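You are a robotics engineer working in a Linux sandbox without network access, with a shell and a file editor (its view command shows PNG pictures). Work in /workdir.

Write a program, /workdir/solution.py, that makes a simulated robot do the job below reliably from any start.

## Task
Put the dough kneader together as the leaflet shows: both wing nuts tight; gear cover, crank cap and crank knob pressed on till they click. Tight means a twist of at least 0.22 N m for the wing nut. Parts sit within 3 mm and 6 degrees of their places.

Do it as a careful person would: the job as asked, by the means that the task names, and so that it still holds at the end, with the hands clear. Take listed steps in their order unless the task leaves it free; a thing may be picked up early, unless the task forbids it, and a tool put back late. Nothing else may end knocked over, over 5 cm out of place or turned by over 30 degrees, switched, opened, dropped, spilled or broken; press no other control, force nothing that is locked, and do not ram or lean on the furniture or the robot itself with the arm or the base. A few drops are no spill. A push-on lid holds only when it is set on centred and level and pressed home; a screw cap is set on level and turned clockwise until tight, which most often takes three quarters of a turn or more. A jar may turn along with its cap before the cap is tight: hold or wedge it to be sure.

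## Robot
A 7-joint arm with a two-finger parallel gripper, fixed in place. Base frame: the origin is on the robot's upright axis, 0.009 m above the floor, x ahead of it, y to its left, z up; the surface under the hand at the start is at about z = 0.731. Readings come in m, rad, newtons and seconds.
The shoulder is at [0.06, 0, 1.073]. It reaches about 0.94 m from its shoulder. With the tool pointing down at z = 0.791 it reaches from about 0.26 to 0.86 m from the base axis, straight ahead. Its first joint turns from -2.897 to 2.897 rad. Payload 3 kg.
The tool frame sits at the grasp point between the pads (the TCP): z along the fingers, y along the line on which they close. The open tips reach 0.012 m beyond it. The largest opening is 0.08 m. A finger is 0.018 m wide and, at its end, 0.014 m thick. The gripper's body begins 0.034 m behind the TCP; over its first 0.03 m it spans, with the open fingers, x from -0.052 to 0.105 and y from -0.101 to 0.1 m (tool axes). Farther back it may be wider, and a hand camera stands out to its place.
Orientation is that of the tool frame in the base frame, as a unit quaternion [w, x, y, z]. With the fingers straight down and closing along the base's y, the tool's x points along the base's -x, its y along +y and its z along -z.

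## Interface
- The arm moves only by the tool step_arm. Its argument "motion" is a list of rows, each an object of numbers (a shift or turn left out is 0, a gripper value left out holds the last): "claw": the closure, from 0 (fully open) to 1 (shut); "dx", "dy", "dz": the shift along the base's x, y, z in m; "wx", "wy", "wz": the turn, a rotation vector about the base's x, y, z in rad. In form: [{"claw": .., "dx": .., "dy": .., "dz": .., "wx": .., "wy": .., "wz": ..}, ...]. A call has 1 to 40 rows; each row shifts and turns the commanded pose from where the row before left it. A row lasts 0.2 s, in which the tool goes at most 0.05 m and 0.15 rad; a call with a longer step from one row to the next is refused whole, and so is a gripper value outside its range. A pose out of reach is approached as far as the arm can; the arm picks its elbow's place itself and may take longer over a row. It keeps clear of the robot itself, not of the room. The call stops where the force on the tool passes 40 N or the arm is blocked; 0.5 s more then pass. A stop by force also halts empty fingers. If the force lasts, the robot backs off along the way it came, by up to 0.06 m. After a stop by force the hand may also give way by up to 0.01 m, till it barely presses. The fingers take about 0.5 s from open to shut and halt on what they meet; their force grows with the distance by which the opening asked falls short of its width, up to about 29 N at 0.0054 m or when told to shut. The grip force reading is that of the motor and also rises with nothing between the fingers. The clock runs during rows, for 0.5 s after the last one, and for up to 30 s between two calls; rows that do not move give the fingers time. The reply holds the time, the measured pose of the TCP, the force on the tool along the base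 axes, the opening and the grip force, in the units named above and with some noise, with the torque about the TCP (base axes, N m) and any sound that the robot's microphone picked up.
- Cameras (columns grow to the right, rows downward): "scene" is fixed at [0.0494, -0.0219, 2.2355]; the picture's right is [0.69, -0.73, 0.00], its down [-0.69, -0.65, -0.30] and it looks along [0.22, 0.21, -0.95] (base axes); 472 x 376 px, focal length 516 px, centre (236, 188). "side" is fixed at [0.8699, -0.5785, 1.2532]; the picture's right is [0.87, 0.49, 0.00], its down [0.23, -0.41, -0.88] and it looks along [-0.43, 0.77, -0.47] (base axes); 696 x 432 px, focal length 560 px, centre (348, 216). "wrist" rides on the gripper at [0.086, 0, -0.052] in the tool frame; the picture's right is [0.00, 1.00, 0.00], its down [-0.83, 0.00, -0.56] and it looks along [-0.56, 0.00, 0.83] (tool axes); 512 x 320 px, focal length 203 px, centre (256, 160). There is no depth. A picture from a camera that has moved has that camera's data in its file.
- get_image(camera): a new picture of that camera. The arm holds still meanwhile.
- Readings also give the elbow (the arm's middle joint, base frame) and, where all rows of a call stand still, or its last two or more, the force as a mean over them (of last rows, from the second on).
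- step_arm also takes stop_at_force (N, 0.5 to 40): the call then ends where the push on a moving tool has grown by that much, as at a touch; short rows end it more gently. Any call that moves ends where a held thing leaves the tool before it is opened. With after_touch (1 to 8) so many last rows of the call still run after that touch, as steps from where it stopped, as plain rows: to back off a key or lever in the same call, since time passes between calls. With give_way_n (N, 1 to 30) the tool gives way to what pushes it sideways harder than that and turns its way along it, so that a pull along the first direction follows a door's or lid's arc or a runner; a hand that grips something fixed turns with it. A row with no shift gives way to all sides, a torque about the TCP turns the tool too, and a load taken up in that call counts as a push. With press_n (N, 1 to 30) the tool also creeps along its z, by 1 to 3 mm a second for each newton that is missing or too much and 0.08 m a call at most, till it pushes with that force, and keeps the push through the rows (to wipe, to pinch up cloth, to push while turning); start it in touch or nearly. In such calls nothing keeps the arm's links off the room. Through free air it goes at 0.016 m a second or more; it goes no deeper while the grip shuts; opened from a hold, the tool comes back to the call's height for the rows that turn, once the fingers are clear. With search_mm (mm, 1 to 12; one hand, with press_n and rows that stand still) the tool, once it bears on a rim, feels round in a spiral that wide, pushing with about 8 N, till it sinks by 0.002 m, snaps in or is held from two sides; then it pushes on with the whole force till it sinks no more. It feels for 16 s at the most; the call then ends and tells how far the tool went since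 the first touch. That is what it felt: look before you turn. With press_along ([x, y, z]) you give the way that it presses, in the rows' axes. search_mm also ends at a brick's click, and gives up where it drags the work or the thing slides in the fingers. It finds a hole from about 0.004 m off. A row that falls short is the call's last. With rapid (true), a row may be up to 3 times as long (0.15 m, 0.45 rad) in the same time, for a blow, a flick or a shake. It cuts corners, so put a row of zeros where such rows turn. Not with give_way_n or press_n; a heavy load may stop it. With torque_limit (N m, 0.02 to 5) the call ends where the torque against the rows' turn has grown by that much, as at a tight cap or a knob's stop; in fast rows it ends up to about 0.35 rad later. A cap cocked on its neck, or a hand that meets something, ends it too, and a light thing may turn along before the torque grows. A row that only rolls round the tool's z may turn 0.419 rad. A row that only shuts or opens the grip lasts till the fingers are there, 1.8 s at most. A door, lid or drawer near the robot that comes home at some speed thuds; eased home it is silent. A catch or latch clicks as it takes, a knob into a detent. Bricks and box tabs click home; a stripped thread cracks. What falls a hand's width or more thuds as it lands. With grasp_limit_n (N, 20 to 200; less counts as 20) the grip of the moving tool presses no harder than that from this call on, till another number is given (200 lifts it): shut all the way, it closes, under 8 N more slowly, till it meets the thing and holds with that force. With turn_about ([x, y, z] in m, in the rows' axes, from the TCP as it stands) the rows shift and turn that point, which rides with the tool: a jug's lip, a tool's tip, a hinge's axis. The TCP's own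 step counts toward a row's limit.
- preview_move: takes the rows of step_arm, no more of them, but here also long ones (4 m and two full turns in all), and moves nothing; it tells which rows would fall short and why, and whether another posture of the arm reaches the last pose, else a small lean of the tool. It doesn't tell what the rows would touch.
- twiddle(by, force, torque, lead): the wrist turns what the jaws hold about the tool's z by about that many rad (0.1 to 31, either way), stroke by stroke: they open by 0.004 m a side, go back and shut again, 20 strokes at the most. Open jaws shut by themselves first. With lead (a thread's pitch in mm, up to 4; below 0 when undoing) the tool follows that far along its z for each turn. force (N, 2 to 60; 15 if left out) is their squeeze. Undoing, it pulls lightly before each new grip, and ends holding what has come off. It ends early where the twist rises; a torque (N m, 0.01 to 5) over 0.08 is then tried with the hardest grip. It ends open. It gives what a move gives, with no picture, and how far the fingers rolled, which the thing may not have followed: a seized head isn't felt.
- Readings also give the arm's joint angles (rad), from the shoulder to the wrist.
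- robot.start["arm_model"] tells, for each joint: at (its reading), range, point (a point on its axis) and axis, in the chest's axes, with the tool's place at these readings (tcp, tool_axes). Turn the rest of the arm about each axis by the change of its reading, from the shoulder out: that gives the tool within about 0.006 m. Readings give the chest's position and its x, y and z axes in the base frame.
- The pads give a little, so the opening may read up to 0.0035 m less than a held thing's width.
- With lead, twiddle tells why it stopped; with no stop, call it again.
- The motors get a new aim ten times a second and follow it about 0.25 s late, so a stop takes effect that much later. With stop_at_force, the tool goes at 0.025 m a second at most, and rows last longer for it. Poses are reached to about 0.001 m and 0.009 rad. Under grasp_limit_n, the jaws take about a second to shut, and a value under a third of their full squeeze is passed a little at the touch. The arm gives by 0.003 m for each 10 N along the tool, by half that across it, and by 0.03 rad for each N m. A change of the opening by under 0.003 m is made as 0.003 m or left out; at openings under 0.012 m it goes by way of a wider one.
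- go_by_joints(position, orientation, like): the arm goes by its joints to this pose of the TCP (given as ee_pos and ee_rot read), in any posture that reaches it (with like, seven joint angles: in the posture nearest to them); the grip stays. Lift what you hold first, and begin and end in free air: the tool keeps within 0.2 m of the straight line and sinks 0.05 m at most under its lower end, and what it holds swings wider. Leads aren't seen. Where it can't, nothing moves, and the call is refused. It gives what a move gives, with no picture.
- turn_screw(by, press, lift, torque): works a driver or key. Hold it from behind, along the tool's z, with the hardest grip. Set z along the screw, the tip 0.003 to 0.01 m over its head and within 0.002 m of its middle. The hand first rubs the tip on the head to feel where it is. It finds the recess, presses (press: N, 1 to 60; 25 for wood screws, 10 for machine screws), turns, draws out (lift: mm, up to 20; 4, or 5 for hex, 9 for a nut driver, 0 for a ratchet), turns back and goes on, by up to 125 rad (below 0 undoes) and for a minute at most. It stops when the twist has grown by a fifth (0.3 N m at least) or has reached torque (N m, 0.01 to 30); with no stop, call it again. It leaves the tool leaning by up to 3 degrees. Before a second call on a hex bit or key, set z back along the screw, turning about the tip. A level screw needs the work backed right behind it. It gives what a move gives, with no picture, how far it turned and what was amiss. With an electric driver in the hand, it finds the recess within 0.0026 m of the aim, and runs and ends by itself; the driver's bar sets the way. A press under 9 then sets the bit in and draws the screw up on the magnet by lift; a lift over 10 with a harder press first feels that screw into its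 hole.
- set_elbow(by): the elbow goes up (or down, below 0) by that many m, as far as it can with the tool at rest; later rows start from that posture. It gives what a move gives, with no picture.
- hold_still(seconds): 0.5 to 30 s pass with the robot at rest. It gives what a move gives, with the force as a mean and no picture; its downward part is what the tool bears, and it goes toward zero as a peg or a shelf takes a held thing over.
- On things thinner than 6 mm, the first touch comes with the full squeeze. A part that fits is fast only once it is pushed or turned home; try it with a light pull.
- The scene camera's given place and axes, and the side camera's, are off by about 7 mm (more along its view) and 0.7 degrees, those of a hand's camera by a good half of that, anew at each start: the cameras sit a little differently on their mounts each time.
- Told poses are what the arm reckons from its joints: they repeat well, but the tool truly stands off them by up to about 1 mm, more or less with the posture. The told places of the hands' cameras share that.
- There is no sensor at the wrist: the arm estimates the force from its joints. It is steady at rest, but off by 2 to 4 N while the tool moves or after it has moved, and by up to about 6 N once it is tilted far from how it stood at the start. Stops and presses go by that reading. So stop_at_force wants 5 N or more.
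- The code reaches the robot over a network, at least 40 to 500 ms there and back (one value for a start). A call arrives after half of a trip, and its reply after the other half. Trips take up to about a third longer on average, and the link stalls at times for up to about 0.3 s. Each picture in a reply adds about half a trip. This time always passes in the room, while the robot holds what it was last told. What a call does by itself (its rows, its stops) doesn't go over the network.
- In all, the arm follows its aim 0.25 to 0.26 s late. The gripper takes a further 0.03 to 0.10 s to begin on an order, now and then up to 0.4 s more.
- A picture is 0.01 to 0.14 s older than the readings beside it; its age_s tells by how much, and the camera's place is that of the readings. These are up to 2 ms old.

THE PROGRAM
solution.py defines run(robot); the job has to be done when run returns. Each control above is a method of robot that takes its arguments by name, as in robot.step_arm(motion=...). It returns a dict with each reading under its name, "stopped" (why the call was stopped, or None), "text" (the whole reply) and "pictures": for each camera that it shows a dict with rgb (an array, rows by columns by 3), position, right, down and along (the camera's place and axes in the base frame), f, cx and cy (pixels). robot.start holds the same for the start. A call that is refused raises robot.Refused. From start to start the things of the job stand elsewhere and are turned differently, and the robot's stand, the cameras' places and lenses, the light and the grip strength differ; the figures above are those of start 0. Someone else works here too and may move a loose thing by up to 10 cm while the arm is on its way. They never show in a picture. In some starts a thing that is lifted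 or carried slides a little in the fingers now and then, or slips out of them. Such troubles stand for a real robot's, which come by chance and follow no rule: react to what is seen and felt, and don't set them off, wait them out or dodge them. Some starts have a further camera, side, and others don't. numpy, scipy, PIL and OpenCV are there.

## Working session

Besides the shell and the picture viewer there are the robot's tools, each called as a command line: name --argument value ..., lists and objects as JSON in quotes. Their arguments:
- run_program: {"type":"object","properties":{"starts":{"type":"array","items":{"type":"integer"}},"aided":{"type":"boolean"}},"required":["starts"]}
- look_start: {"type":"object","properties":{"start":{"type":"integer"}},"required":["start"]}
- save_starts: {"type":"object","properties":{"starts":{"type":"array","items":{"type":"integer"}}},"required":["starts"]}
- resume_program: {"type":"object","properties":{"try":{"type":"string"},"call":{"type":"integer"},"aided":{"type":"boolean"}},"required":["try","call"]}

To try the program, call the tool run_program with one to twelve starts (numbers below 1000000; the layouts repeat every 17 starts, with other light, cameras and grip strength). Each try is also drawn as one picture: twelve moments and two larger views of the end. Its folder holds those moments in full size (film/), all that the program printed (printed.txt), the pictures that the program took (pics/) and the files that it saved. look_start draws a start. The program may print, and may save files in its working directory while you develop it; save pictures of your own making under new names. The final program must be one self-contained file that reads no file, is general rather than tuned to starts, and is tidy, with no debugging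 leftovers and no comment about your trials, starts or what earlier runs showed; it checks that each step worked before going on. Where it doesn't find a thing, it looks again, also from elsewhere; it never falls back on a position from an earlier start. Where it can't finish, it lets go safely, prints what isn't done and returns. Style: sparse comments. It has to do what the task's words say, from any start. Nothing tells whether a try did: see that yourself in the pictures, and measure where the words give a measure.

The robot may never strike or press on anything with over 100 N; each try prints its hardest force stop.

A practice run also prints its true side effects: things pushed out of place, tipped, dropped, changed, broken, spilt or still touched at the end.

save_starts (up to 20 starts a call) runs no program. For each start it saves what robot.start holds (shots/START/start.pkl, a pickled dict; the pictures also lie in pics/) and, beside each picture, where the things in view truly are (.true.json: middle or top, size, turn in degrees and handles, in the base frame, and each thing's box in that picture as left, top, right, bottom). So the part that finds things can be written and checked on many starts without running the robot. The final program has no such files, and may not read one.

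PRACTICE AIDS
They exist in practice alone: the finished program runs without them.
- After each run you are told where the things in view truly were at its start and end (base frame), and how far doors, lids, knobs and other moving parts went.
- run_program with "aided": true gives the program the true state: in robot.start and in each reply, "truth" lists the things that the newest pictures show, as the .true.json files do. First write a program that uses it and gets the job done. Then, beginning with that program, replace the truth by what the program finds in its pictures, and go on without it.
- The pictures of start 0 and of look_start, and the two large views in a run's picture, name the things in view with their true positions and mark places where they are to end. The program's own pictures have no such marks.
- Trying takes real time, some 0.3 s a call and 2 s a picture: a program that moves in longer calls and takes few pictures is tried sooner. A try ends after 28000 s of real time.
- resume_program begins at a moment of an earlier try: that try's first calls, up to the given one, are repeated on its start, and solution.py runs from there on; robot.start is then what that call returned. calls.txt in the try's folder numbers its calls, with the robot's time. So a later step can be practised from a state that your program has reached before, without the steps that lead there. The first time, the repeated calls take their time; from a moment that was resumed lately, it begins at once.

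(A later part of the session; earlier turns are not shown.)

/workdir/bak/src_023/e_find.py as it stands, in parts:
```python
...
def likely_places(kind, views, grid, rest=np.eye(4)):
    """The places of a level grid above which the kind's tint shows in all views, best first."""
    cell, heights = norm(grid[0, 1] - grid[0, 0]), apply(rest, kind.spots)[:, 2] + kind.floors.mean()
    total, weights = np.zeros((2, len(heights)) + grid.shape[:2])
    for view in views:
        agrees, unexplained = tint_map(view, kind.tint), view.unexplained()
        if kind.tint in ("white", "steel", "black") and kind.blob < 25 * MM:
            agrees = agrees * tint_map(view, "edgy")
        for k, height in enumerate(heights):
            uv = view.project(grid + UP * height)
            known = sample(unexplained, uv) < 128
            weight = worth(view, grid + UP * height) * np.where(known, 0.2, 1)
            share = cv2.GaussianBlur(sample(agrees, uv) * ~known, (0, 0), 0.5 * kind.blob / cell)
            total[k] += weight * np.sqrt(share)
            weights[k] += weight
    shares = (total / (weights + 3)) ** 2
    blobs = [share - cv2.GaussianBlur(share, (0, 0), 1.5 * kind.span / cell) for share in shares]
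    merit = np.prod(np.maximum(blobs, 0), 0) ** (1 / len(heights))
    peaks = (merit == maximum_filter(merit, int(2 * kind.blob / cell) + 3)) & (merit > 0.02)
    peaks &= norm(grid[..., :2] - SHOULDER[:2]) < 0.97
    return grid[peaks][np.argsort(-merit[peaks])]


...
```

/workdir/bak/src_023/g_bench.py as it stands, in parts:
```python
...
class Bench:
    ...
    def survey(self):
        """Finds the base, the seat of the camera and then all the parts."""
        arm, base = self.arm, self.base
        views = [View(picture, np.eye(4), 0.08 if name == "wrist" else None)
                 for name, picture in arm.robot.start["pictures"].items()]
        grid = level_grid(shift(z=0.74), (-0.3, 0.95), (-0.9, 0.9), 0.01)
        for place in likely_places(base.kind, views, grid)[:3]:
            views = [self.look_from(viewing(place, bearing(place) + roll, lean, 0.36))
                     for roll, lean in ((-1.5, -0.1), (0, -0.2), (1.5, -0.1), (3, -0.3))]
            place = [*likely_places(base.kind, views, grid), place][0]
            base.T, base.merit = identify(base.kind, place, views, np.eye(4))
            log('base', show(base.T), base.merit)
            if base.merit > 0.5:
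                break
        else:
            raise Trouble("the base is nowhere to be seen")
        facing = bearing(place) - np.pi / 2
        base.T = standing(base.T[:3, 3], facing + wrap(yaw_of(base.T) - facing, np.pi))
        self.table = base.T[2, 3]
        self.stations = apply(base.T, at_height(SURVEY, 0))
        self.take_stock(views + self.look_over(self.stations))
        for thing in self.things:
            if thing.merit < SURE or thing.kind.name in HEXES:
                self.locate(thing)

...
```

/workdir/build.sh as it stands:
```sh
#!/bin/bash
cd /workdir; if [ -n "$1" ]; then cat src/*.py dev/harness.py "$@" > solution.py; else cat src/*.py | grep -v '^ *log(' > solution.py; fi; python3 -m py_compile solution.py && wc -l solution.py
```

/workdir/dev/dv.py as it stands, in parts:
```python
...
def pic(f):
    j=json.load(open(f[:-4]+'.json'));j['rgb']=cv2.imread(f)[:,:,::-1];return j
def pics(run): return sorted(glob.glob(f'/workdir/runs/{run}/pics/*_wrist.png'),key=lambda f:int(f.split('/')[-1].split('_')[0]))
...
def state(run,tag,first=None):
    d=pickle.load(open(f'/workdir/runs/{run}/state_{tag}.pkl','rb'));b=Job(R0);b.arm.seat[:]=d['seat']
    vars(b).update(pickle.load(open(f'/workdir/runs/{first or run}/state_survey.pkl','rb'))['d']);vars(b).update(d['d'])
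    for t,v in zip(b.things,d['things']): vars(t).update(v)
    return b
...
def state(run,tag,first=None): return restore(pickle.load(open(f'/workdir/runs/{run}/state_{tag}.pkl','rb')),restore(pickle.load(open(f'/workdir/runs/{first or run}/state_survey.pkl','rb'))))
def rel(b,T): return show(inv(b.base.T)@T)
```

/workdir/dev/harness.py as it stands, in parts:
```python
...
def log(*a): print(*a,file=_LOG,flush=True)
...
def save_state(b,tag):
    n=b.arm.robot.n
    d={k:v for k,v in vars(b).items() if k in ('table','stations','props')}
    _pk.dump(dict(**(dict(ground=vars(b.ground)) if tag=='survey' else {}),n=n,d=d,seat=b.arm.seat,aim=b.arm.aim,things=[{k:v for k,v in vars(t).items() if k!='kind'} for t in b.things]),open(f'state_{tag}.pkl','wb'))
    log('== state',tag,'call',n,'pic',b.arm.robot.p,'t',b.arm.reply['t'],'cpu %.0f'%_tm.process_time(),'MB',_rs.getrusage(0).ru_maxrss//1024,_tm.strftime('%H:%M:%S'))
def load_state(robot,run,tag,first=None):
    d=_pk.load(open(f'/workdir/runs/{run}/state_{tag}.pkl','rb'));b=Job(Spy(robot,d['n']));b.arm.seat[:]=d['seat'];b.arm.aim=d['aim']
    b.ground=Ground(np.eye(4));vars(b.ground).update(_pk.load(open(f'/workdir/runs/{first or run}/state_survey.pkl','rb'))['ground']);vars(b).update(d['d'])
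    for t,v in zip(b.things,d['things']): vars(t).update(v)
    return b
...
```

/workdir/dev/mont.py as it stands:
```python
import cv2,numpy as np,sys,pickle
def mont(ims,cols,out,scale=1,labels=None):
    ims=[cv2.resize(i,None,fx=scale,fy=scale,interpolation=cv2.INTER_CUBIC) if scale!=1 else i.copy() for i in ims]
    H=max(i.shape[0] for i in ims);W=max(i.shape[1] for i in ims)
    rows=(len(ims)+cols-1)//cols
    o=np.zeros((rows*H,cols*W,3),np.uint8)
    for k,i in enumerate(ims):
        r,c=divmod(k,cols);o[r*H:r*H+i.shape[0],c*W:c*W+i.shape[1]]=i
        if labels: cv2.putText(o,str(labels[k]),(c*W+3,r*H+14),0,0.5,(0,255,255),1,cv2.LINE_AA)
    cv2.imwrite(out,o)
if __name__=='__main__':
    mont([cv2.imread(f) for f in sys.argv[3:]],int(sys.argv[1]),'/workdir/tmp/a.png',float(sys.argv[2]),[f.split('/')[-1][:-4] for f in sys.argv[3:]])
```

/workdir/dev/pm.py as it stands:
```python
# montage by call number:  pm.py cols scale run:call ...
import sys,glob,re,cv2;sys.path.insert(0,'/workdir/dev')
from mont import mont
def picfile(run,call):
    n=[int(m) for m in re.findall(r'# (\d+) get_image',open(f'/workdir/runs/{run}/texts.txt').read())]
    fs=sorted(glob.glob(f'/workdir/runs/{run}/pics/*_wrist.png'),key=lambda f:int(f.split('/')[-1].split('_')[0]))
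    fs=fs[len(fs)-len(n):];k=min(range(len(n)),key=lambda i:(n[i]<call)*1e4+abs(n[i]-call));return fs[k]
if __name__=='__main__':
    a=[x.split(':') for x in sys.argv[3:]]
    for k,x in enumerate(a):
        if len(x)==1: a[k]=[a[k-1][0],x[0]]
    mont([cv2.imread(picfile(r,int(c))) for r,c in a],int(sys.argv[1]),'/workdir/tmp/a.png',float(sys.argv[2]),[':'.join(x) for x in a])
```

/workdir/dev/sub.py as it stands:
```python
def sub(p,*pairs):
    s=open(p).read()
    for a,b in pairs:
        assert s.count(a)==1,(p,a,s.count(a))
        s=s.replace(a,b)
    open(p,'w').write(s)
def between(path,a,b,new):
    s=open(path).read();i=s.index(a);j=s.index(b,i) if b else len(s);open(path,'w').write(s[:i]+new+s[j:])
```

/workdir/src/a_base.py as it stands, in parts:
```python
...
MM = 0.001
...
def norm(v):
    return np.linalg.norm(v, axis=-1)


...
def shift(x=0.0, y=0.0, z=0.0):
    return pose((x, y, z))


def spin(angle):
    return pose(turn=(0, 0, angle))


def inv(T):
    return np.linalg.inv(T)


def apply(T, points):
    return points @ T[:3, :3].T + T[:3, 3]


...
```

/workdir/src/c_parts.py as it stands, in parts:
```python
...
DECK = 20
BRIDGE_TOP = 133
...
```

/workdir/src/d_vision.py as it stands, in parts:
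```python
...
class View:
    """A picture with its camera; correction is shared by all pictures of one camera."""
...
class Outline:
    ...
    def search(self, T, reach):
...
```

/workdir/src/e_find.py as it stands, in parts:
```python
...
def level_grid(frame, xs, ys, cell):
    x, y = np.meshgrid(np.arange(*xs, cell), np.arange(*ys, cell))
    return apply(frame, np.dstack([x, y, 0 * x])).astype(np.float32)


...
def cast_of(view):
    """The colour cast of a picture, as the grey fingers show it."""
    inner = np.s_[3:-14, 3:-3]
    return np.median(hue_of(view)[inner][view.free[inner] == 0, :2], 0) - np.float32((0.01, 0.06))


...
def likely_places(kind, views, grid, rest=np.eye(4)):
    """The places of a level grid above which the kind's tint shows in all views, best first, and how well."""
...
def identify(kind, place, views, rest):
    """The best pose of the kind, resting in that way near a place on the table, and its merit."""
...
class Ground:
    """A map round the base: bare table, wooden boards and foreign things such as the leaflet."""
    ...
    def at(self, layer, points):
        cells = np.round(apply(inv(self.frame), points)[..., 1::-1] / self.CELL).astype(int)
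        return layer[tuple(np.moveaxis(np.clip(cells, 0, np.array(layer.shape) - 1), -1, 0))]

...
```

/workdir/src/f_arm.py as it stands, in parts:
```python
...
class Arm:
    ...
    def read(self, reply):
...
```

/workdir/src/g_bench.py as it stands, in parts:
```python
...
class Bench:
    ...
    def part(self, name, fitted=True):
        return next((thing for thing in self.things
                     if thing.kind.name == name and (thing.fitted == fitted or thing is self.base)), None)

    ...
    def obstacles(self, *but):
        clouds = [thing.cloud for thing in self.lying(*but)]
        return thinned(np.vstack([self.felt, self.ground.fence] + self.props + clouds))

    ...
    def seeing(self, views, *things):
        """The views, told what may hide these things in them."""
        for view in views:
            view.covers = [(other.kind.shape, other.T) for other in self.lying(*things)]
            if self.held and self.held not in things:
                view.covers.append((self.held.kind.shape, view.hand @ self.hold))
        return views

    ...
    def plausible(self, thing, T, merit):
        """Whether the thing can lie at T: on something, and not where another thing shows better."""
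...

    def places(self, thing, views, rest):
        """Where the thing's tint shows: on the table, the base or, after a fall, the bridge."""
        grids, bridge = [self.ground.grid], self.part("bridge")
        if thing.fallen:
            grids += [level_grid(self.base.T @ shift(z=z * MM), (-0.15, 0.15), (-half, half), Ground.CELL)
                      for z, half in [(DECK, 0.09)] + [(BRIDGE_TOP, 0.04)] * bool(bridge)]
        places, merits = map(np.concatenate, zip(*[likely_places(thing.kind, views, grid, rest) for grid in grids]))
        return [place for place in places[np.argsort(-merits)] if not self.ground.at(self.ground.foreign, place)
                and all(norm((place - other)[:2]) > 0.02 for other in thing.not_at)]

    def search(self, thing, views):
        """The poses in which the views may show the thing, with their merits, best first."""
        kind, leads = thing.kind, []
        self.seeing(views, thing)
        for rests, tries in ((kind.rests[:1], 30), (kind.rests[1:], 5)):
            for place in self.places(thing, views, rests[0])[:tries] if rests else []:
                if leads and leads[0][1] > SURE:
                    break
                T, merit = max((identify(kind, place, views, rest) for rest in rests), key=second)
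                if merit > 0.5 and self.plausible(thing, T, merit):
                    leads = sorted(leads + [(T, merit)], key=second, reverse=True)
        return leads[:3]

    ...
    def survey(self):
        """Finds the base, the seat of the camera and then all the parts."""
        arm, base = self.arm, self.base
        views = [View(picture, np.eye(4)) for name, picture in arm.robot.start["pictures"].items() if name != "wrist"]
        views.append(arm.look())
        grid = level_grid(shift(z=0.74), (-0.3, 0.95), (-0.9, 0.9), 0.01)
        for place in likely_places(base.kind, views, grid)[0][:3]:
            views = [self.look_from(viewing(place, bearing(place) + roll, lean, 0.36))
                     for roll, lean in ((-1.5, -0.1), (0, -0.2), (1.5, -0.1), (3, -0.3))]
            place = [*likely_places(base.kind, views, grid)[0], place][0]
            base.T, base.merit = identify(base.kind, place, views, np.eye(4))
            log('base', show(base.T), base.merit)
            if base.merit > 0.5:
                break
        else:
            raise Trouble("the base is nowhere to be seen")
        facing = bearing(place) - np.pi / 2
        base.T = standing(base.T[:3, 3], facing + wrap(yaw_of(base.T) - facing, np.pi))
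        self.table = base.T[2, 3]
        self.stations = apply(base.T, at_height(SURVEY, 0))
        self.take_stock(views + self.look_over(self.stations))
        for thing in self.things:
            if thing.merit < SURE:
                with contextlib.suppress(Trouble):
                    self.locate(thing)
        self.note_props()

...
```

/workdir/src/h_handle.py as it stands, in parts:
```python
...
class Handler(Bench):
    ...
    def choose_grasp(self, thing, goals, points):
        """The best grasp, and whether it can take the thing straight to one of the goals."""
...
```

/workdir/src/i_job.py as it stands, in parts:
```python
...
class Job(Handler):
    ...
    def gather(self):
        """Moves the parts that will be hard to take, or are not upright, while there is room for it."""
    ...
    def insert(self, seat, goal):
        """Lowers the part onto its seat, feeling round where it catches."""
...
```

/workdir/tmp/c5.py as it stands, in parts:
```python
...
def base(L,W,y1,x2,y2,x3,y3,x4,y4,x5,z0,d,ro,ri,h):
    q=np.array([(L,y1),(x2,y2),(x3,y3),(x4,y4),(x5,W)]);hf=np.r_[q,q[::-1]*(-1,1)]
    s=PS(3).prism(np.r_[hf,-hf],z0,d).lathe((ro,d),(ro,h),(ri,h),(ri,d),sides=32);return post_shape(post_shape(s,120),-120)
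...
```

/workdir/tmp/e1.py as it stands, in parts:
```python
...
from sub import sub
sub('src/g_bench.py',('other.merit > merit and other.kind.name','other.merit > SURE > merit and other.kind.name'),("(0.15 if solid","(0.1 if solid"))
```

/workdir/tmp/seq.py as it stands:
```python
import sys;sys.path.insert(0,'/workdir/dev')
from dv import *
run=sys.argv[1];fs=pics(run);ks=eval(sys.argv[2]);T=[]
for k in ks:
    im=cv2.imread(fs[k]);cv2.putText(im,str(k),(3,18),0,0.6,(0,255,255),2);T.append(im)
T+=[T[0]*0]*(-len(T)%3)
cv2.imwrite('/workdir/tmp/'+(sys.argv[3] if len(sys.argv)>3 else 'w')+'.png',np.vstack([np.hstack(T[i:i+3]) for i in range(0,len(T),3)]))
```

View /workdir/tmp/w.png

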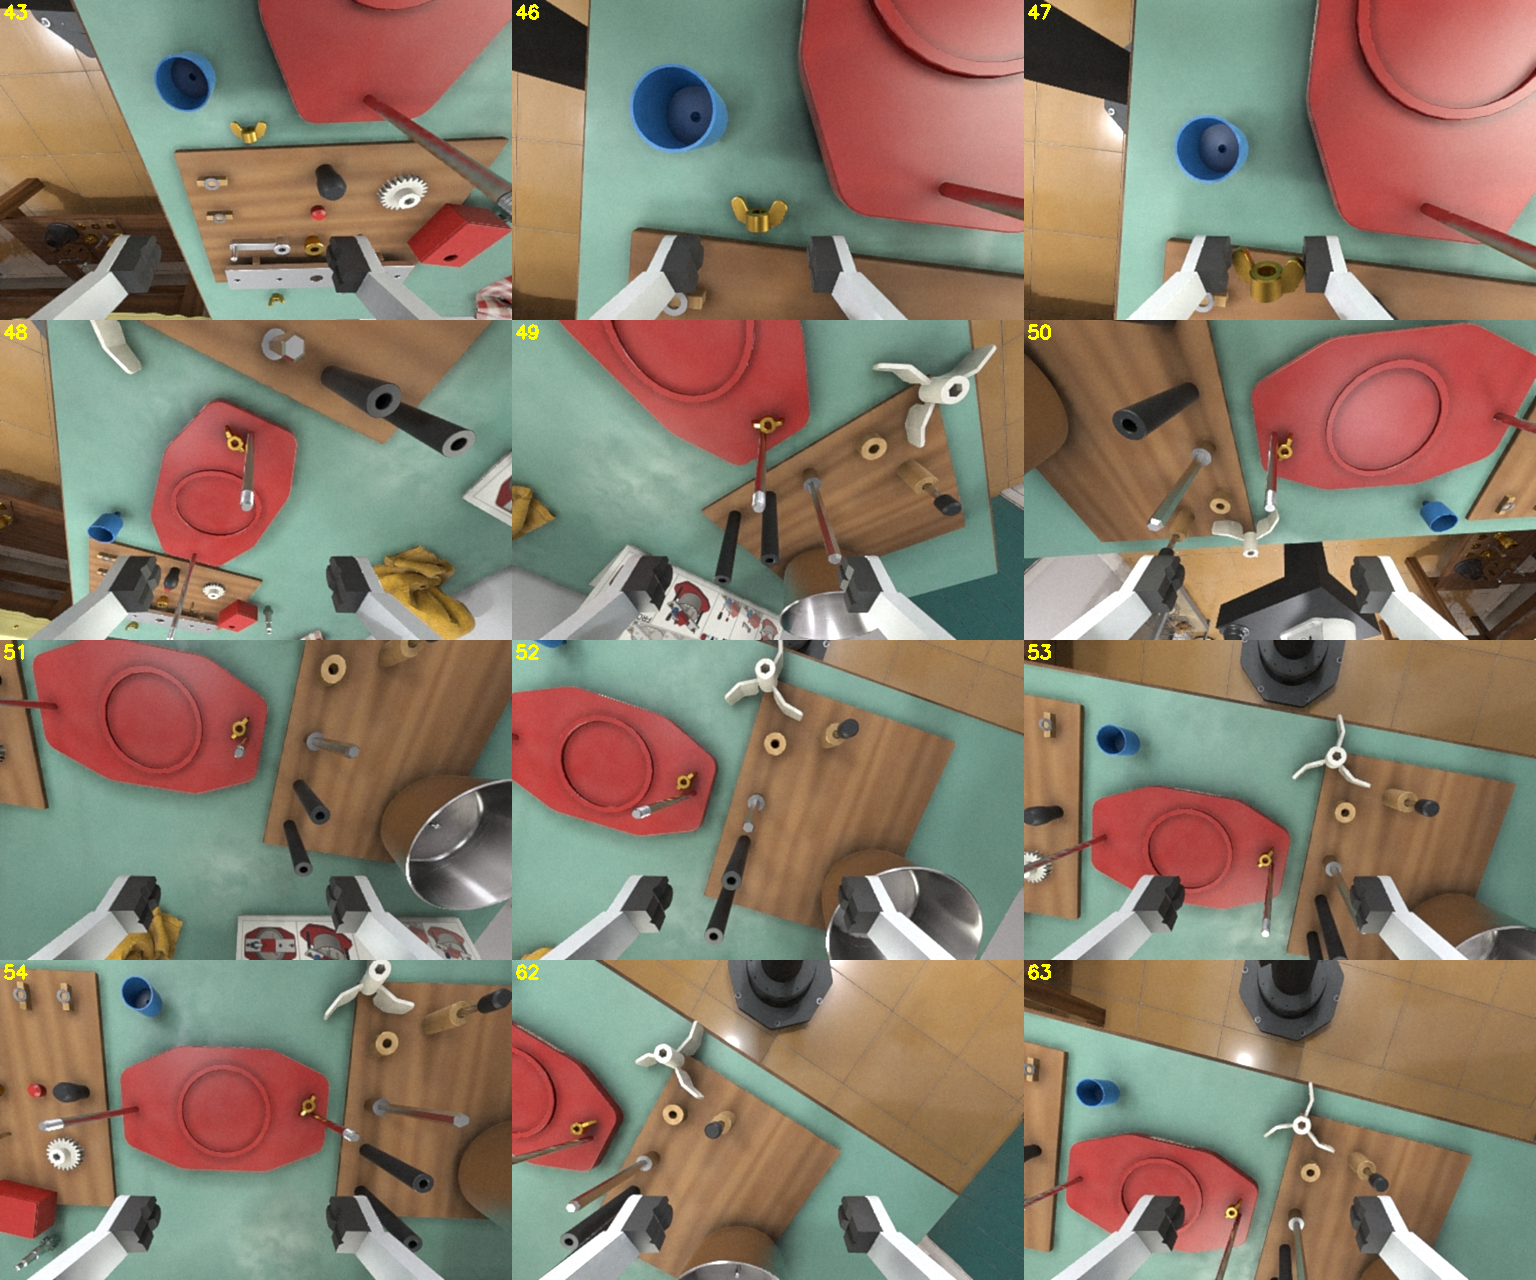

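```bash
cd /workdir && cat src/e_find.py && grep -n "DECK\|POST_X *=" src/c_parts.py | head
```

```text
# ---------------------------------------------------------------- searching pictures

def ramp(values, low, high):
    return np.clip((values - low) / (high - low), 0, 1)


def level_grid(frame, xs, ys, cell):
    x, y = np.meshgrid(np.arange(*xs, cell), np.arange(*ys, cell))
    return apply(frame, np.dstack([x, y, 0 * x])).astype(np.float32)


def hue_of(view):
    """How warm, how yellow and how light each pixel is."""
    r, g, b = cv2.split(np.log(cv2.GaussianBlur(view.rgb, (0, 0), 0.6) + np.float32(8)))
    light = np.maximum(np.maximum(r, g), b) - np.median(g[::4, ::4])
    return cv2.merge([r - g - view.cast[0], g - b - view.cast[1], light])


def cast_of(view):
    """The colour cast of a picture, as the grey fingers show it."""
    inner = np.s_[3:-14, 3:-3]
    return np.median(hue_of(view)[inner][view.free[inner] == 0, :2], 0) - np.float32((0.01, 0.06))


def tint_map(view, tint):
    """From 0 to 1 for each pixel: how well its colour agrees with the tint."""
    if tint not in view.tints:
        warm, yellow, light = cv2.split(hue_of(view))
        if tint == "red":
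            agrees = ramp(warm - yellow, 0.15, 0.35) * ramp(warm, 0.2, 0.45)
        elif tint == "brass":
            agrees = ramp(yellow - warm, 0.15, 0.35) * ramp(yellow, 0.3, 0.5)
        elif tint == "blue":
            agrees = ramp(-yellow, 0.05, 0.25) * ramp(-warm, 0.15, 0.35)
        elif tint == "black":
            agrees = ramp(-light, -0.3, 0.5) * ramp(-np.hypot(warm - 0.06, yellow - 0.06) - 0.2 * light, -0.24, -0.1)
        elif tint == "edgy":
            steepness = np.sqrt(sum(((slope * SLOPE_UNIT) ** 2).sum(-1) for slope in view.slopes))
            agrees = ramp(cv2.GaussianBlur(steepness.clip(0, 20), (0, 0), 2.2), 2, 8)
        else:
            agrees = ramp(-np.hypot(warm - 0.06, 0.7 * (yellow - 0.08)), -0.22, -0.1)
            darkest = -0.3 if tint == "white" else -1
            agrees = 0.3 + 0.7 * agrees if tint == "steel" else agrees * ramp(light, darkest, 0.2)
        view.tints[tint] = (agrees * 255).astype(np.uint8)
    return view.tints[tint] / np.float32(255)


def silhouette(view, placed):
    mask = np.zeros_like(view.free)
    for shape, T in placed:
        faces = apply(T, shape.faces)
        ahead = (apply(inv(view.camera), faces)[..., 2] > 0.02).all(1)
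        for face in np.round(view.project(faces[ahead]) * 8).astype(np.int32):
            cv2.fillConvexPoly(mask, face, 255, cv2.LINE_8, 3)
    return mask


def worth(view, points):
    """How well the view shows these places: near and steep is best."""
    way = view.camera[:3, 3] - points
    return (sample(view.free, view.project(points)) == 255) * np.maximum(way[..., 2], 0) / norm(way) ** 3


def best_views(views, kind, place, count):
    around = place + at_height(polygon(kind.span, 6), 0)
    merits = [worth(view, np.r_[around, [place]]).sum() for view in views]
    return [views[k] for k in np.argsort(merits)[::-1][:count] if merits[k] > 0]


def ridges(image, half):
    """What belongs to straight lines that are longer than twice half."""
    strokes = [cv2.line(np.zeros((2 * half + 1,) * 2, np.uint8), half - end, half + end, 1)
               for end in np.round(polygon(half, 32)[:16]).astype(int)]
    return np.max([cv2.morphologyEx(image, cv2.MORPH_OPEN, stroke) for stroke in strokes], 0)


def likely_places(kind, views, grid, rest=np.eye(4)):
    """The places of a level grid above which the kind's tint shows in all views, best first, and how well."""
    cell, heights = norm(grid[0, 1] - grid[0, 0]), apply(rest, kind.spots)[:, 2] + kind.floors.mean()
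    total, weights = np.zeros((2, len(heights)) + grid.shape[:2])
    for view in views:
        agrees, unexplained = tint_map(view, kind.tint), view.unexplained()
        if kind.tint in ("white", "silver", "steel", "black") and kind.blob < 25 * MM:
            agrees = agrees * tint_map(view, "edgy")
        for k, height in enumerate(heights):
            uv = view.project(grid + UP * height)
            known = sample(unexplained, uv) < 128
            weight = worth(view, grid + UP * height) * np.where(known, 0.2, 1)
            share = cv2.GaussianBlur(sample(agrees, uv) * ~known, (0, 0), 0.5 * kind.blob / cell)
            total[k] += weight * np.sqrt(share)
            weights[k] += weight
    shares = (total / (weights + 3)) ** 2
    blobs = [share - cv2.GaussianBlur(share, (0, 0), 1.5 * kind.span / cell) for share in shares]
    merit = np.prod(np.maximum(blobs, 0), 0) ** (1 / len(heights))
    merit -= ridges(merit.astype(np.float32), int(max(1.6 * kind.size, 0.022) / cell))
    peaks = (merit == maximum_filter(merit, int(2 * kind.blob / cell) + 3)) & (merit > 0.01)
    peaks &= norm(grid[..., :2] - SHOULDER[:2]) < 0.97
    order = np.argsort(-merit[peaks])
    return grid[peaks][order], merit[peaks][order]


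def edge_maps(view, low, high, slop):
    """For eight directions: whether an edge lies within slop pixels, in a window of the picture."""
    gx, gy = (slope[low[1]:high[1], low[0]:high[0]] * SLOPE_UNIT for slope in view.slopes)
    xx, xy, yy = ((a * b).sum(-1) for a, b in ((gx, gx), (gx, gy), (gy, gy)))
    maps = []
    for angle in np.arange(8) * np.pi / 8:
        c, s = np.float32(heading(angle)[:2])
        across = xx * c * c + 2 * xy * c * s + yy * s * s
        quality = across / (4 * (xx + yy) - 3 * across + 16)
        maps.append(cv2.GaussianBlur(cv2.dilate(quality, np.ones((2 * int(slop) + 1,) * 2)), (0, 0), 0.4 + slop / 2))
    maps = np.array(maps)
    return maps - 0.5 * maps.mean(0)


def scan(kind, poses, shifts, views, slop):
    """Tries every pose at every shift and gives each pose at its best shift, best first."""
    totals, counts = np.zeros((len(poses), len(shifts))), np.full(len(poses), 8.0)
    middle = apply(poses[0], kind.middle)
    room = box_corners(middle + shifts.min(0) - kind.size, middle + shifts.max(0) + kind.size)
    for view in views:
        corners = np.clip(view.project(room), 0, view.free.shape[::-1]).astype(int)
        low, high = corners.min(0), corners.max(0)
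        if (high - low).min() < 6:
            continue
        maps = edge_maps(view, low, high, slop * view.f / norm(view.camera[:3, 3] - middle))
        for k, T in enumerate(poses):
            line = Outline(kind.shape, T, view, most=140)
            if len(line.points) > 5:
                _, normals, weight = line.draw(T)
                ways = np.round(np.arctan2(normals[:, 1], normals[:, 0]) * 8 / np.pi).astype(int) % 8
                uv = view.project(apply(T, line.points) + shifts[:, None])
                uv = np.clip(uv - low + 0.5, 0, high - low - 1).astype(int)
                totals[k] += maps[ways, uv[..., 1], uv[..., 0]] @ weight
                counts[k] += weight.sum()
    return [pose(shifts[totals[k].argmax()]) @ poses[k] for k in np.argsort(-totals.max(1) / counts)]


def tint_share(kind, T, views):
    masks = [(silhouette(view, [(kind.shape, T)]) & view.free) > 0 for view in views]
    return sum(tint_map(view, kind.tint)[mask].sum() for view, mask in zip(views, masks)) / (np.sum(masks) + 1)


def merit_of(kind, T, views):
    """Near 1 where the pictures show this kind at T."""
    lines = outlines(kind.shape, T, views)
    chance = np.median([match(lines, T, aside) for aside in polygon(24, 6)])
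    edges = (match(lines, T) - 0.6 * chance) / kind.typical * ramp(sum(line.share for line in lines), 0, 0.5)
    askew = min(abs(norm(tilt_of(T)) - norm(tilt_of(rest))) for rest in kind.rests)
    posture = ramp(askew, 1.3, 0.35) * (1 if T[2, 2] > 0.9 else 0.92)
    return edges * posture * ramp(tint_share(kind, T, views), -0.2, 0.35)


def evidence(kind, T, views):
    """Grows with every edge that the pose explains and shrinks with every one that it makes up."""
    total = 0
    for line in outlines(kind.shape, T, views):
        line.search(T, 1)
        total += ((line.quality * np.exp(-line.offsets ** 2)).max(1) - 0.2) @ line.weight
    return total


def refine(kind, T, views, blur):
    about = pose(apply(T, kind.middle))
    rough, tries = np.geomspace(blur, 1.5, 2 + int(blur / 2)), []
    for tilt, bonus in ((0, 0.02), (15, 0)):
        moved, _ = fit(kind.shape, T, views, (15, 15, 9, tilt, tilt, 15), rough, about)
        moved, edges = fit(kind.shape, moved, views, (4, 4, 3, tilt / 3, tilt / 3, 9), (1.5, 1, 0.7, 0.7), about)
        tries.append((moved, edges + bonus))
    T, _ = max(tries, key=second)
    return T, merit_of(kind, T, views)


def identify(kind, place, views, rest):
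    """The best pose of the kind, resting in that way near a place on the table, and its merit."""
    rest = pose(-apply(rest, kind.middle) * (1, 1, 0)) @ rest
    views = best_views(views, kind, place + apply(rest, kind.middle), 4)
    span = norm(apply(rest, kind.shape.cloud)[:, :2]).max()
    step = max(span / 14, 1.3 * MM)
    period = kind.period if abs(rest[2, 2]) > 0.999 else TURN
    turns = max(1, int(np.ceil(period * span / step / 2.5)))
    poses = [standing(place, k * period / turns) @ rest for k in range(turns)]
    across = np.arange(-10, 11) * step
    shifts = np.array([(x, y, z) for x in across for y in across for z in kind.floors])
    best = scan(kind, poses, shifts, views, step / 2)[:2]
    return max((refine(kind, T, views, 2 + step / 2 / MM) for T in best), key=second)


def levelled(kind, T, views):
    """The pose in close views; a tilt that is too small to be seen counts as none."""
    T, _ = fit(kind.shape, T, views, (2, 2, 2, 3, 3, 3 if kind.period else 0), (1.5, 1, 0.7, 0.7))
    if norm(tilt_of(T)) * kind.size > 0.7 * MM:
        return T
    level = standing(apply(T, kind.middle), yaw_of(T)) @ pose(-kind.middle)
    return fit(kind.shape, level, views, (1, 1, 1, 0, 0, 3 if kind.period else 0), (1, 0.7))[0]


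def keyed(kind, T, views):
    """Turns a toothed wheel by whole teeth till its hexagon agrees."""
    shape = HEXES[kind.name]
    tries = [fit(shape, T @ spin(angle), views, (0.2, 0.2, 0.2, 0, 0, 15)) for angle in np.arange(4) * TURN / 24]
    seen = yaw_of(inv(T) @ max(tries, key=second)[0])
    log('   keyed', np.degrees(wrap(seen - np.arange(0, 3.1, kind.period), TURN / 6)), np.array([m for _, m in tries]))
    return T @ spin(min(np.arange(0, 3.1, kind.period), key=lambda angle: abs(wrap(seen - angle, TURN / 6))))


def depth_in(mask):
    return cv2.distanceTransform(mask.astype(np.uint8), cv2.DIST_L2, 3) * Ground.CELL


def opened(mask, r):
    """The mask without what is narrower than a disc of radius r."""
    return mask & (depth_in(depth_in(mask) < r) < 1.4 * r)


class Ground:
    """A map round the base: bare table, wooden boards and foreign things such as the leaflet."""
    CELL, BOARD = 3 * MM, 8 * MM

    def __init__(self, frame):
        self.grid = level_grid(frame, (-0.62, 0.66), (-0.26, 0.46), self.CELL)
        self.frame = standing(self.grid[0, 0], yaw_of(frame))
        self.behind = apply(inv(frame), self.grid)[..., 1] > 0
        self.mess = self.inland = self.boards = self.foreign = np.zeros_like(self.behind)
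        self.fence = np.zeros((0, 3))

    def chart(self, views):
        uvs = [view.project(self.grid) for view in views]
        weights = np.array([worth(view, self.grid) for view in views])
        seen = weights.any(0)
        weights *= [sample(view.unexplained(), uv) == 255 for view, uv in zip(views, uvs)]
        weights /= weights.sum(0) + 1e-6
        hues = np.array([sample(hue_of(view), uv)[..., :2] for view, uv in zip(views, uvs)])
        means = (hues * weights[..., None]).sum(0)[weights.any(0)]
        warm, yellow = np.moveaxis(hues - np.median(means[means[:, 0] < np.quantile(means[:, 0], 0.4)], 0), -1, 0)
        bare = (weights * ((abs(warm - yellow) < 0.19) & (abs(warm) < 0.19))).sum(0)
        wood = (weights * ((abs(warm - 0.48) < 0.22) & (abs(yellow - 0.26) < 0.16))).sum(0)
        self.foreign = opened((bare + wood < 0.3) & (weights.any(0) | ~seen), 0.03) & self.behind
        off_table, off_wood = ~opened(bare > 0.4, 0.006), ~opened(wood > 0.4, 0.006)
        self.boards = (depth_in(off_wood) < depth_in(off_table)) & ~opened(off_wood, 0.05)
        outline = cv2.convexHull(cv2.findNonZero(np.uint8(opened(bare > 0.4, 0.012))))
        self.inland = depth_in(np.pad(cv2.fillConvexPoly(np.zeros(bare.shape, np.uint8), outline, 1), 1))[1:-1, 1:-1]
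        edges = sum(weight * sample(tint_map(view, "edgy"), uv) for view, uv, weight in zip(views, uvs, weights))
        self.mess = edges + ramp(bare + wood, 0.6, 0) + 0.15 * self.boards + 9 * np.exp(-self.inland / 0.008)
        heights = np.minimum(3 * depth_in(self.foreign), 0.25)
        rim = self.foreign & (heights < 0.25)
        self.fence = (self.grid + heights[..., None] * UP)[::2, ::4][rim[::2, ::4]]

    def at(self, layer, points):
        cells = np.round(apply(inv(self.frame), points)[..., 1::-1] / self.CELL).astype(int)
        return layer[tuple(np.moveaxis(np.clip(cells, 0, np.array(layer.shape) - 1), -1, 0))]

    def floor(self, points):
        return self.frame[2, 3] + self.BOARD * self.at(self.boards, points)
2:DECK = 20
8:    return shape.lathe((4, DECK), (4, 129), (4, POST_TOP - 2), (3, POST_TOP), x=x)
14:    shape = Shape(3).prism(np.r_[half, -half], 4, DECK - 0.7)
15:    shape.lathe((62.4, DECK), (62.4, 24.3), (56.4, 24.3), (56.4, DECK), sides=32)
```

```bash
cd /workdir && cat > tmp/d166.py <<'E'
exec(open('/workdir/dev/dv.py').read())
run='063_start166';b=state(run,'survey');fs=pics(run)
nuts=[t for t in b.things if t.kind.name=='nut'];n=nuts[1];n.fallen=True
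nuts[0].T=b.base.T@shift(.508,-.068)
def views(ks):
    V=[View(pic(fs[k]),b.arm.seat,0.08) for k in ks]
    c=np.median([cast_of(v) for v in V],0)
    for v in V: v.cast=c
    return V
for ks in (range(51,55),range(58,72)):
    V=views(ks);b.seeing(V,n)
    P=b.places(n,V,n.kind.rests[0])
    print(len(P))
    for p in P[:8]:
        T,m=identify(n.kind,p,V,n.kind.rests[0])
        print(apply(inv(b.base.T),p)*1000,rel(b,T),'%.2f'%m,b.plausible(n,T,m))
E
python3 tmp/d166.py
```

```text
20
[-208.96  -97.82   -0.31] [-208.02  -89.61   13.6 ] yaw 168.7 tilt 0.0 0.22 True
[  24.89 -224.09   -0.31] [  21.35 -216.55   -4.68] yaw 179.5 tilt 10.4 0.28 True
[-19.46 342.97  -0.31] [  2.73 348.69   1.51] yaw 115.9 tilt 26.9 0.39 False
[  96.89 -227.17   -0.31] [  90.18 -217.12   -4.27] yaw 179.7 tilt 13.1 0.31 True
[  75.89 -224.14   -0.31] [  80.74 -217.22   -1.22] yaw -179.1 tilt 16.8 0.30 True
[ 180.88 -236.27   -0.31] [ 189.75 -221.81    4.26] yaw 37.1 tilt 0.0 0.25 True
[ 259.   -131.36   -0.31] [ 258.33 -140.09    9.53] yaw 69.5 tilt 0.0 0.25 False
[  99.85 -257.17   -0.31] [  83.18 -257.67    0.31] yaw 89.6 tilt 0.0 0.15 True
36
[514.06 -80.65  -0.31] [508.12 -68.71  -0.29] yaw 123.8 tilt 0.0 0.94 True
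[502.08 -56.64  -0.31] [508.14 -68.69  -0.33] yaw 123.8 tilt 0.0 0.92 True
[  1.53 327.94  -0.31] [  3.2  338.37  -2.59] yaw 166.2 tilt 24.4 0.64 True
[ 49.52 324.89  -0.31] [ 56.4  334.16  -1.48] yaw 176.3 tilt 0.0 0.44 True
[ 657.9  -212.81   -0.31] [ 658.31 -204.51    5.78] yaw 167.2 tilt 0.0 0.26 True
[ 651.86 -251.81   -0.31] [ 646.26 -244.26    2.92] yaw 167.2 tilt 14.1 0.33 True
[-205.95  -88.82   -0.31] [-210.6   -92.32    5.49] yaw 85.1 tilt 15.4 0.21 True
[ 477.89 -224.61   -0.31] [ 486.73 -217.65  -18.71] yaw 179.8 tilt 0.0 0.19 False
```

```bash
cd /workdir && grep -H "searched" runs/*/log.txt | python3 -c "
import sys,re
for l in sys.stdin:
    m=re.search(r\"searched (\w+) \[\('\[(.*?)\].*?', '(.*?)'\",l)
    if m:
        x,y,z=map(float,m[2].split())
        if abs(x)<160 and abs(y)<100: print(l.split('/')[1],m[1],x,y,z,m[3])
"; echo; grep -c "slipped" runs/*/printed.txt | awk -F: '{s+=$2} END {print s}'; sed -n '/^class Kind/,$p' src/c_parts.py; grep -n "unexplained" -r bak/*/e_find.py | cut -d: -f1 | uniq
```

```text
025_start0 shaft -154.61 4.3 10.59 0.82
025_start13 gear 9.88 76.11 1.65 0.92
026_start18 knob 158.07 -7.37 10.01 0.82
026_start21 dripper 89.43 -98.47 44.06 0.87
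026_start22 pinion -65.15 -87.54 -6.83 0.88
026_start30 nut 108.57 -96.31 12.74 0.88
029_start34 sleeve -140.49 49.98 17.59 0.84
033_start10 sleeve -148.89 65.29 8.98 0.86
033_start3 nut 155.48 -16.77 11.43 0.75
033_start3 nut 159.6 -13.58 10.67 0.74
033_start4 sleeve -53.44 -2.64 33.95 0.76
037_start93 gear -59.58 61.88 16.46 0.63
037_start93 gear 119.51 0.31 14.48 0.66
037_start93 gear -134.26 -14.46 144.25 0.51
037_start99 rod 65.68 -87.4 3.6 0.63
037_start99 rod -132.71 -62.38 0.52 0.60
040_start102 pinion -59.13 81.76 28.03 0.76
040_start102 pinion 157.62 -8.52 14.42 0.81
042_start111 knob 137.5 30.59 17.26 0.74
063_start167 crank 138.75 93.07 5.92 0.99

30
class Kind:
    """period: the turn that leaves it alike (0 if round). spots: balls (x, z, r) that show its tint.
    typical: the share of its edges that pictures show. tipping: the tilt at which it falls over."""

    def __init__(self, name, tint, typical, period, spots, floors=(0, 8)):
        self.name, self.shape, self.tint, self.period, self.typical = name, SHAPES[name], tint, period, typical
        self.spots = np.array([(x, 0, z) for x, z, _ in spots]) * MM
        self.blob = np.mean([r for _, _, r in spots]) * MM
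        self.middle = self.spots.mean(0)
        self.floors = np.array(floors) * MM
        self.size = norm(self.shape.cloud - self.middle).max()
        self.span = norm((self.shape.cloud - self.middle)[:, :2]).max()
        self.rests = resting_poses(self.shape, period, name in ("sleeve", "washer"))
        cloud = self.shape.cloud - self.shape.cloud.mean(0)
        foot = cloud[cloud[:, 2] < cloud[:, 2].min() + 1 * MM]
        self.tipping = np.arctan2((foot[:, :2] @ polygon(1, 12).T).max(0).min(), -foot[0, 2])


KINDS = {kind.name: kind for kind in (
    Kind("base", "red", 0.68, np.pi, [(0, 19, 80)], (-30, -20, -10, 0, 10, 20, 30)),
    Kind("bridge", "silver", 0.78, TURN, [(0, 8, 28)], (0, 8, 20)),
    Kind("bowl", "steel", 0.64, 0, [(0, 80, 70)]),
    Kind("cover", "red", 0.75, TURN, [(11, 20, 26)]),
    Kind("sleeve", "black", 0.74, 0, [(0, 20, 8), (0, 60, 8), (0, 95, 8)]),
    Kind("dripper", "blue", 0.78, 0, [(0, 32, 14)], (0, 8, 16)),
    Kind("blade", "white", 0.63, TURN / 3, [(0, 36, 11)]),
    Kind("crank", "silver", 0.63, TURN, [(32, 6, 7)]),
    Kind("gear", "white", 0.48, TURN / 22, [(0, 8, 20)]),
    Kind("knob", "black", 0.69, 0, [(0, 22, 11)]),
    Kind("bush", "brass", 0.74, 0, [(0, 12, 11)]),
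    Kind("cap", "red", 0.72, 0, [(0, 7, 7)]),
    Kind("nut", "brass", 0.54, np.pi, [(0, 8, 8)]),
    Kind("rod", "black", 0.55, 0, [(0, 73, 7)]),
    Kind("shaft", "steel", 0.61, TURN / 6, [(0, 22, 8), (0, 60, 5), (0, 95, 5), (0, 126, 5)]),
    Kind("pinion", "steel", 0.41, TURN / 10, [(0, 14, 10), (0, 40, 6)]),
    Kind("washer", "steel", 0.7, 0, [(0, 1, 7)], (0, 8, 16)),
)}


bak/src_023/e_find.py
bak/src_025/e_find.py
bak/src_027/e_find.py
bak/src_029/e_find.py
bak/src_030/e_find.py
bak/src_033/e_find.py
bak/src_034/e_find.py
bak/src_035/e_find.py
bak/src_041/e_find.py
bak/src_043/e_find.py
bak/src_051/e_find.py
bak/src_056/e_find.py
bak/src_058/e_find.py
bak/src_062/e_find.py
```

```bash
cd /workdir && python3 - <<'E'
import sys;sys.path.insert(0,'dev')
from sub import sub
s=open('src/g_bench.py').read()
a=s.index('    def places(self');b=s.index('    def search(self')
new='''    def places(self, thing, views, rest, count):
        """Where the thing's tint shows: on the table or, after a fall, on the base or the bridge."""
        def on(grid, *under):
            return [place for place in likely_places(thing.kind, self.seeing(views, thing, *under), grid, rest)
                    if not self.ground.at(self.ground.foreign, place)
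                    and all(norm((place - other)[:2]) > 0.02 for other in thing.not_at)]

        raised = []
        for under, z, half in ((self.base, DECK, 0.09), (self.part("bridge"), BRIDGE_TOP, 0.04)):
            if thing.fallen and under:
                grid = level_grid(self.base.T @ shift(z=z * MM), (-0.15, 0.15), (-half, half), Ground.CELL)
                raised += on(grid, under)[:3]
        return on(self.ground.grid)[:count] + raised

'''
open('src/g_bench.py','w').write(s[:a]+new+s[b:])
sub('src/g_bench.py',
("self.places(thing, views, rests[0])[:tries] if rests","self.places(thing, views, rests[0], tries) if rests"),
("        kind, leads = thing.kind, []\n        self.seeing(views, thing)\n","        kind, leads = thing.kind, []\n"),
("likely_places(base.kind, views, grid)[0][:3]","likely_places(base.kind, views, grid)[:3]"),
("[*likely_places(base.kind, views, grid)[0], place]","[*likely_places(base.kind, views, grid), place]"))
sub('src/e_find.py',
("best first, and how well.","best first."),
("    order = np.argsort(-merit[peaks])\n    return grid[peaks][order], merit[peaks][order]\n","    return grid[peaks][np.argsort(-merit[peaks])]\n"))
E
grep -n "likely_places" src/*.py
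cat > tmp/d166.py <<'E'
exec(open('/workdir/dev/dv.py').read())
run='063_start166';b=state(run,'survey');fs=pics(run)
nuts=[t for t in b.things if t.kind.name=='nut'];n=nuts[1];n.fallen=True
nuts[0].T=b.base.T@shift(.508,-.068)@spin(np.radians(123.8))
def views(ks):
    V=[View(pic(fs[k]),b.arm.seat,0.08) for k in ks]
    c=np.median([cast_of(v) for v in V],0)
    for v in V: v.cast=c
    return V
for ks in (range(51,55),range(58,72)):
    t=time.time();L=b.search(n,views(ks));print([(rel(b,T),'%.2f'%m) for T,m in L],time.time()-t)
n.T=L[0][0]
print(b.choose_grasp(n,[],b.obstacles(n)))
E
python3 tmp/d166.py
```

```text
src/e_find.py:79:def likely_places(kind, views, grid, rest=np.eye(4)):
src/g_bench.py:178:            return [place for place in likely_places(thing.kind, self.seeing(views, thing, *under), grid, rest)
src/g_bench.py:213:        for place in likely_places(base.kind, views, grid)[:3]:
src/g_bench.py:216:            place = [*likely_places(base.kind, views, grid), place][0]
[('[-109.83  -13.77   28.11] yaw 60.0 tilt 0.0', '0.89')] 5.981901168823242
[('[-109.53  -13.82   37.39] yaw 119.8 tilt 180.0', '0.95'), ('[-111.02  -12.61   27.44] yaw 59.9 tilt 13.1', '0.83'), ('[  3.45 328.74  11.21] yaw -134.4 tilt 100.0', '0.65')] 45.42799687385559
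  grasp nut 300.0 None False
(None, False)
```

```bash
cd /workdir && cat > tmp/res.py <<'E'
def run(robot):
    try:
        b=load_state(robot,'063_start166','survey')
        nuts=[t for t in b.things if t.kind.name=='nut'];n=nuts[1];n.fallen=True
        nuts[0].T=b.base.T@shift(.508,-.068)@spin(np.radians(123.8))
        b.part('cover',False).T=b.base.T@shift(.2903,.1545,.0072)@spin(np.radians(-13))
        n.T=b.base.T@shift(-.123,-.008);n.merit=0;n.leads=[]
        b.gather()
        save_state(b,-1)
    except Exception:
        import traceback;log('FAILED',traceback.format_exc())
E
./build.sh tmp/res.py
```

```text
2195 solution.py
```

resume_program --try "063_start166" --call 128

```text
start 166: the program ran to its end; ended at 525 s after 68 calls; force stops 0; side effects: none; picture: runs/064_start166/film.png
truly, at the start (base frame, m): kneader base middle [0.418, 0.505, 0.821], turned -34.0 degrees; kneader bowl middle [0.116, 0.786, 0.803], turned 43.0 degrees; drive shaft middle [0.239, 0.606, 0.823], turned -34.0 degrees; dough blade middle [0.192, 0.46, 0.778], turned -10.0 degrees; pillar sleeve middle [0.311, 0.714, 0.81], turned -34.0 degrees; pillar sleeve middle [0.275, 0.66, 0.81], turned -34.0 degrees; kneader bridge middle [0.738, 0.281, 0.784], turned 56.0 degrees; post washer middle [0.512, 0.275, 0.767], turned -34.0 degrees; post washer middle [0.557, 0.245, 0.767], turned -34.0 degrees; brass bush middle [0.674, 0.312, 0.766], turned -34.0 degrees; large gear middle [0.729, 0.402, 0.767], turned -116.0 degrees; steel pinion middle [0.769, 0.536, 0.778], turned 71.0 degrees; kneader crank middle [0.635, 0.249, 0.771], turned -124.0 degrees; breaker rod middle [0.124, 0.55, 0.798], turned -34.0 degrees; water dripper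 middle [0.424, 0.338, 0.772], turned 71.0 degrees; wing nut middle [0.286, 0.436, 0.759], turned 84.0 degrees
truly, at the end (base frame, m): kneader base middle [0.418, 0.505, 0.821], turned -34.0 degrees; kneader bowl middle [0.116, 0.786, 0.803], turned 43.0 degrees; drive shaft middle [0.239, 0.606, 0.823], turned -34.0 degrees; dough blade middle [0.192, 0.46, 0.778], turned -10.0 degrees; pillar sleeve middle [0.311, 0.714, 0.81], turned -34.0 degrees; pillar sleeve middle [0.275, 0.66, 0.81], turned -34.0 degrees; kneader bridge middle [0.737, 0.281, 0.784], turned 56.0 degrees; post washer middle [0.511, 0.275, 0.767], turned -34.0 degrees; post washer middle [0.557, 0.245, 0.767], turned -34.0 degrees; brass bush middle [0.674, 0.311, 0.766], turned -34.0 degrees; large gear middle [0.65, 0.435, 0.767], turned -115.0 degrees; steel pinion middle [0.824, 0.066, 0.778], turned 90.0 degrees; kneader crank middle [0.634, 0.249, 0.771], turned -124.0 degrees; breaker rod middle [0.124, 0.55, 0.798], turned -34.0 degrees; water dripper middle [0.424, 0.338, 0.772], turned 71.0 degrees; wing nut middle [0.804, 0.167, 0.759], turned -89.0 degrees
```

```bash
cd /workdir && cut -c1-200 runs/064_start166/log.txt; python3 tmp/seq.py 064_start166 "[6,7,8,9,10,11,12,13,14]"
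```

```text
  grasp cover 6.1 [ 10.  -0. -28.] yaw -180.0 tilt [0. 0.] cost 8.0 roll 1.74 lean 11 w 58 True
  grasp blade -2.7 [ -0.   0. -49.] yaw 15.0 tilt [ 0. -0.] cost 0.0 roll 0.36 lean 10 w 22 True
  grasp crank -1.7 [  0.    0.  -14.5] yaw -180.0 tilt [ 0. -0.] cost 0.0 roll 0.54 lean 0 w 22 True
  grasp gear -2.0 [  0.    0.  -21.5] yaw -45.0 tilt [0. 0.] cost 0.0 roll 0.22 lean 0 w 22 True
  grasp knob 0.4 [ -3.2    0.   -26.78] yaw -107.9 tilt [0. 8.] cost 1.8 roll 1.31 lean 8 w 26 True
  grasp bush -2.3 [  0.  -0. -21.] yaw -75.3 tilt [ 0. -0.] cost 0.0 roll 0.64 lean 0 w 26 True
  grasp cap 0.7 [ -0.81   0.   -14.23] yaw -107.8 tilt [0. 8.] cost 2.4 roll 1.48 lean 8 w 18 True
  grasp nut -2.1 [  0.   0. -14.] yaw 0.0 tilt [0. 0.] cost 0.0 roll 1.35 lean 0 w 16 True
  searched nut [('[-109.98  -13.67   27.88] yaw 58.8 tilt [ 0. -0.]', '0.91')]
  closeup nut [-0.09 -0.17 -0.32] yaw 7.0 tilt [0. 0.] 0.77
  rescan nut [-109.83  -13.87   37.56] yaw 120.5 tilt [180.  -0.] 0.97 [0.77 0.77 0.55 0.5  0.53 0.55 0.5  0.6  0.97]
  grasp nut 300.0 None False
  grasp nut 300.0 None False
  drag [-112.91  -21.18   52.63] yaw -0.0 tilt [ 0.  38.2] [ 33.17 -22.35   0.  ] 18.7 roll -1.72 0.4250209126999074
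  closeup nut [-6.65  0.07 -5.69] yaw 14.3 tilt [-0.1 -0.2] 0.05
  rescan nut [-103.87  -25.08   19.46] yaw 78.8 tilt [0. 0.] 1.04 [0.05 1.04 0.56 0.55 0.47 0.57 0.46 0.52 0.87]
  closeup nut [-0.09 -0.1   0.12] yaw 0.1 tilt [ 0. -0.] 1.05
  rescan nut [-103.79  -25.19   19.58] yaw 78.9 tilt [0. 0.] 1.05 [1.05 1.05 0.55 0.55 0.47 0.62 0.56 0.54 0.89]
  grasp nut 300.0 None False
  grasp nut 26.4 [ -2.     0.   -18.12] yaw -90.0 tilt [ 0. 30.] cost 10.1 roll 1.25 lean 30 w 36 False
   tight [19.88 -0.   34.44] yaw -0.0 tilt [ 0. -0.]
  in place nut [-0.1   0.51 -0.08] yaw -0.1 tilt [0. 0.] 1.14
  closed 10.0 0.0351 [-1.9 -0.5 -1.3] [ 0.17  0.12 -0.26] yaw 0.1 tilt [0.  0.1]
   track [-0.05  0.17  0.85] yaw -0.3 tilt [0.  2.1] [0.64 0.62 0.64 0.36 0.62 0.62] 0.0351
  spot [-524.01 -139.45    0.14] yaw -176.5 tilt [0. 0.] 11.1 hand lean 32
   tight [15.44 -0.07 24.59] yaw -0.0 tilt [0. 0.]
  grasp nut -2.3 [ -0.  -0. -14.] yaw 0.0 tilt [ 0. -0.] cost 0.0 roll 0.82 lean 0 w 16 True
  grasp pinion 21.0 [-26.5   0.  -53.9] yaw -45.0 tilt [ 0. 30.] cost 16.1 roll 0.17 lean 30 w 7 True
  closeup pinion [ 0.72  0.49 -0.72] yaw 0.2 tilt [0. 0.] 1.04
   keyed [  8.56 -27.44  -3.44  20.56 -15.44] [0.59 0.59 0.59 0.59]
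  grasp pinion 21.1 [-26.5   0.  -53.9] yaw 30.0 tilt [ 0. 30.] cost 16.1 roll 0.12 lean 30 w 7 True
  grasp pinion 21.4 [-24.66   0.   -42.22] yaw 30.0 tilt [ 0. 35.] cost 7.7 roll 0.12 lean 35 w 10 False
   tight [4.17 0.   5.95] yaw -0.0 tilt [0. 0.]
   forearm 21
  in place pinion [ 0.04  1.19 -0.01] yaw -0.7 tilt [0. 0.] 1.50
  closed 10.0 0.009 [-1.2 -1.6  1.1] [0.21 0.18 0.69] yaw -0.0 tilt [-0.1  0.1]
   track [0.26 0.76 3.08] yaw 3.7 tilt [ 0.3 -3.3] [0.46 0.53 0.46 0.35 0.38 0.54] 0.009
  spot [ 579.99 -140.73   -0.31] yaw 123.5 tilt [0. 0.] 10.4 hand lean 32
  grasp pinion -2.2 [  0.  -0. -33.] yaw 45.0 tilt [0. 0.] cost 0.0 roll 0.70 lean 0 w 15 True
== state -1 call 113 pic 20 t 524.8 cpu 41 MB 131 04:42:34
```

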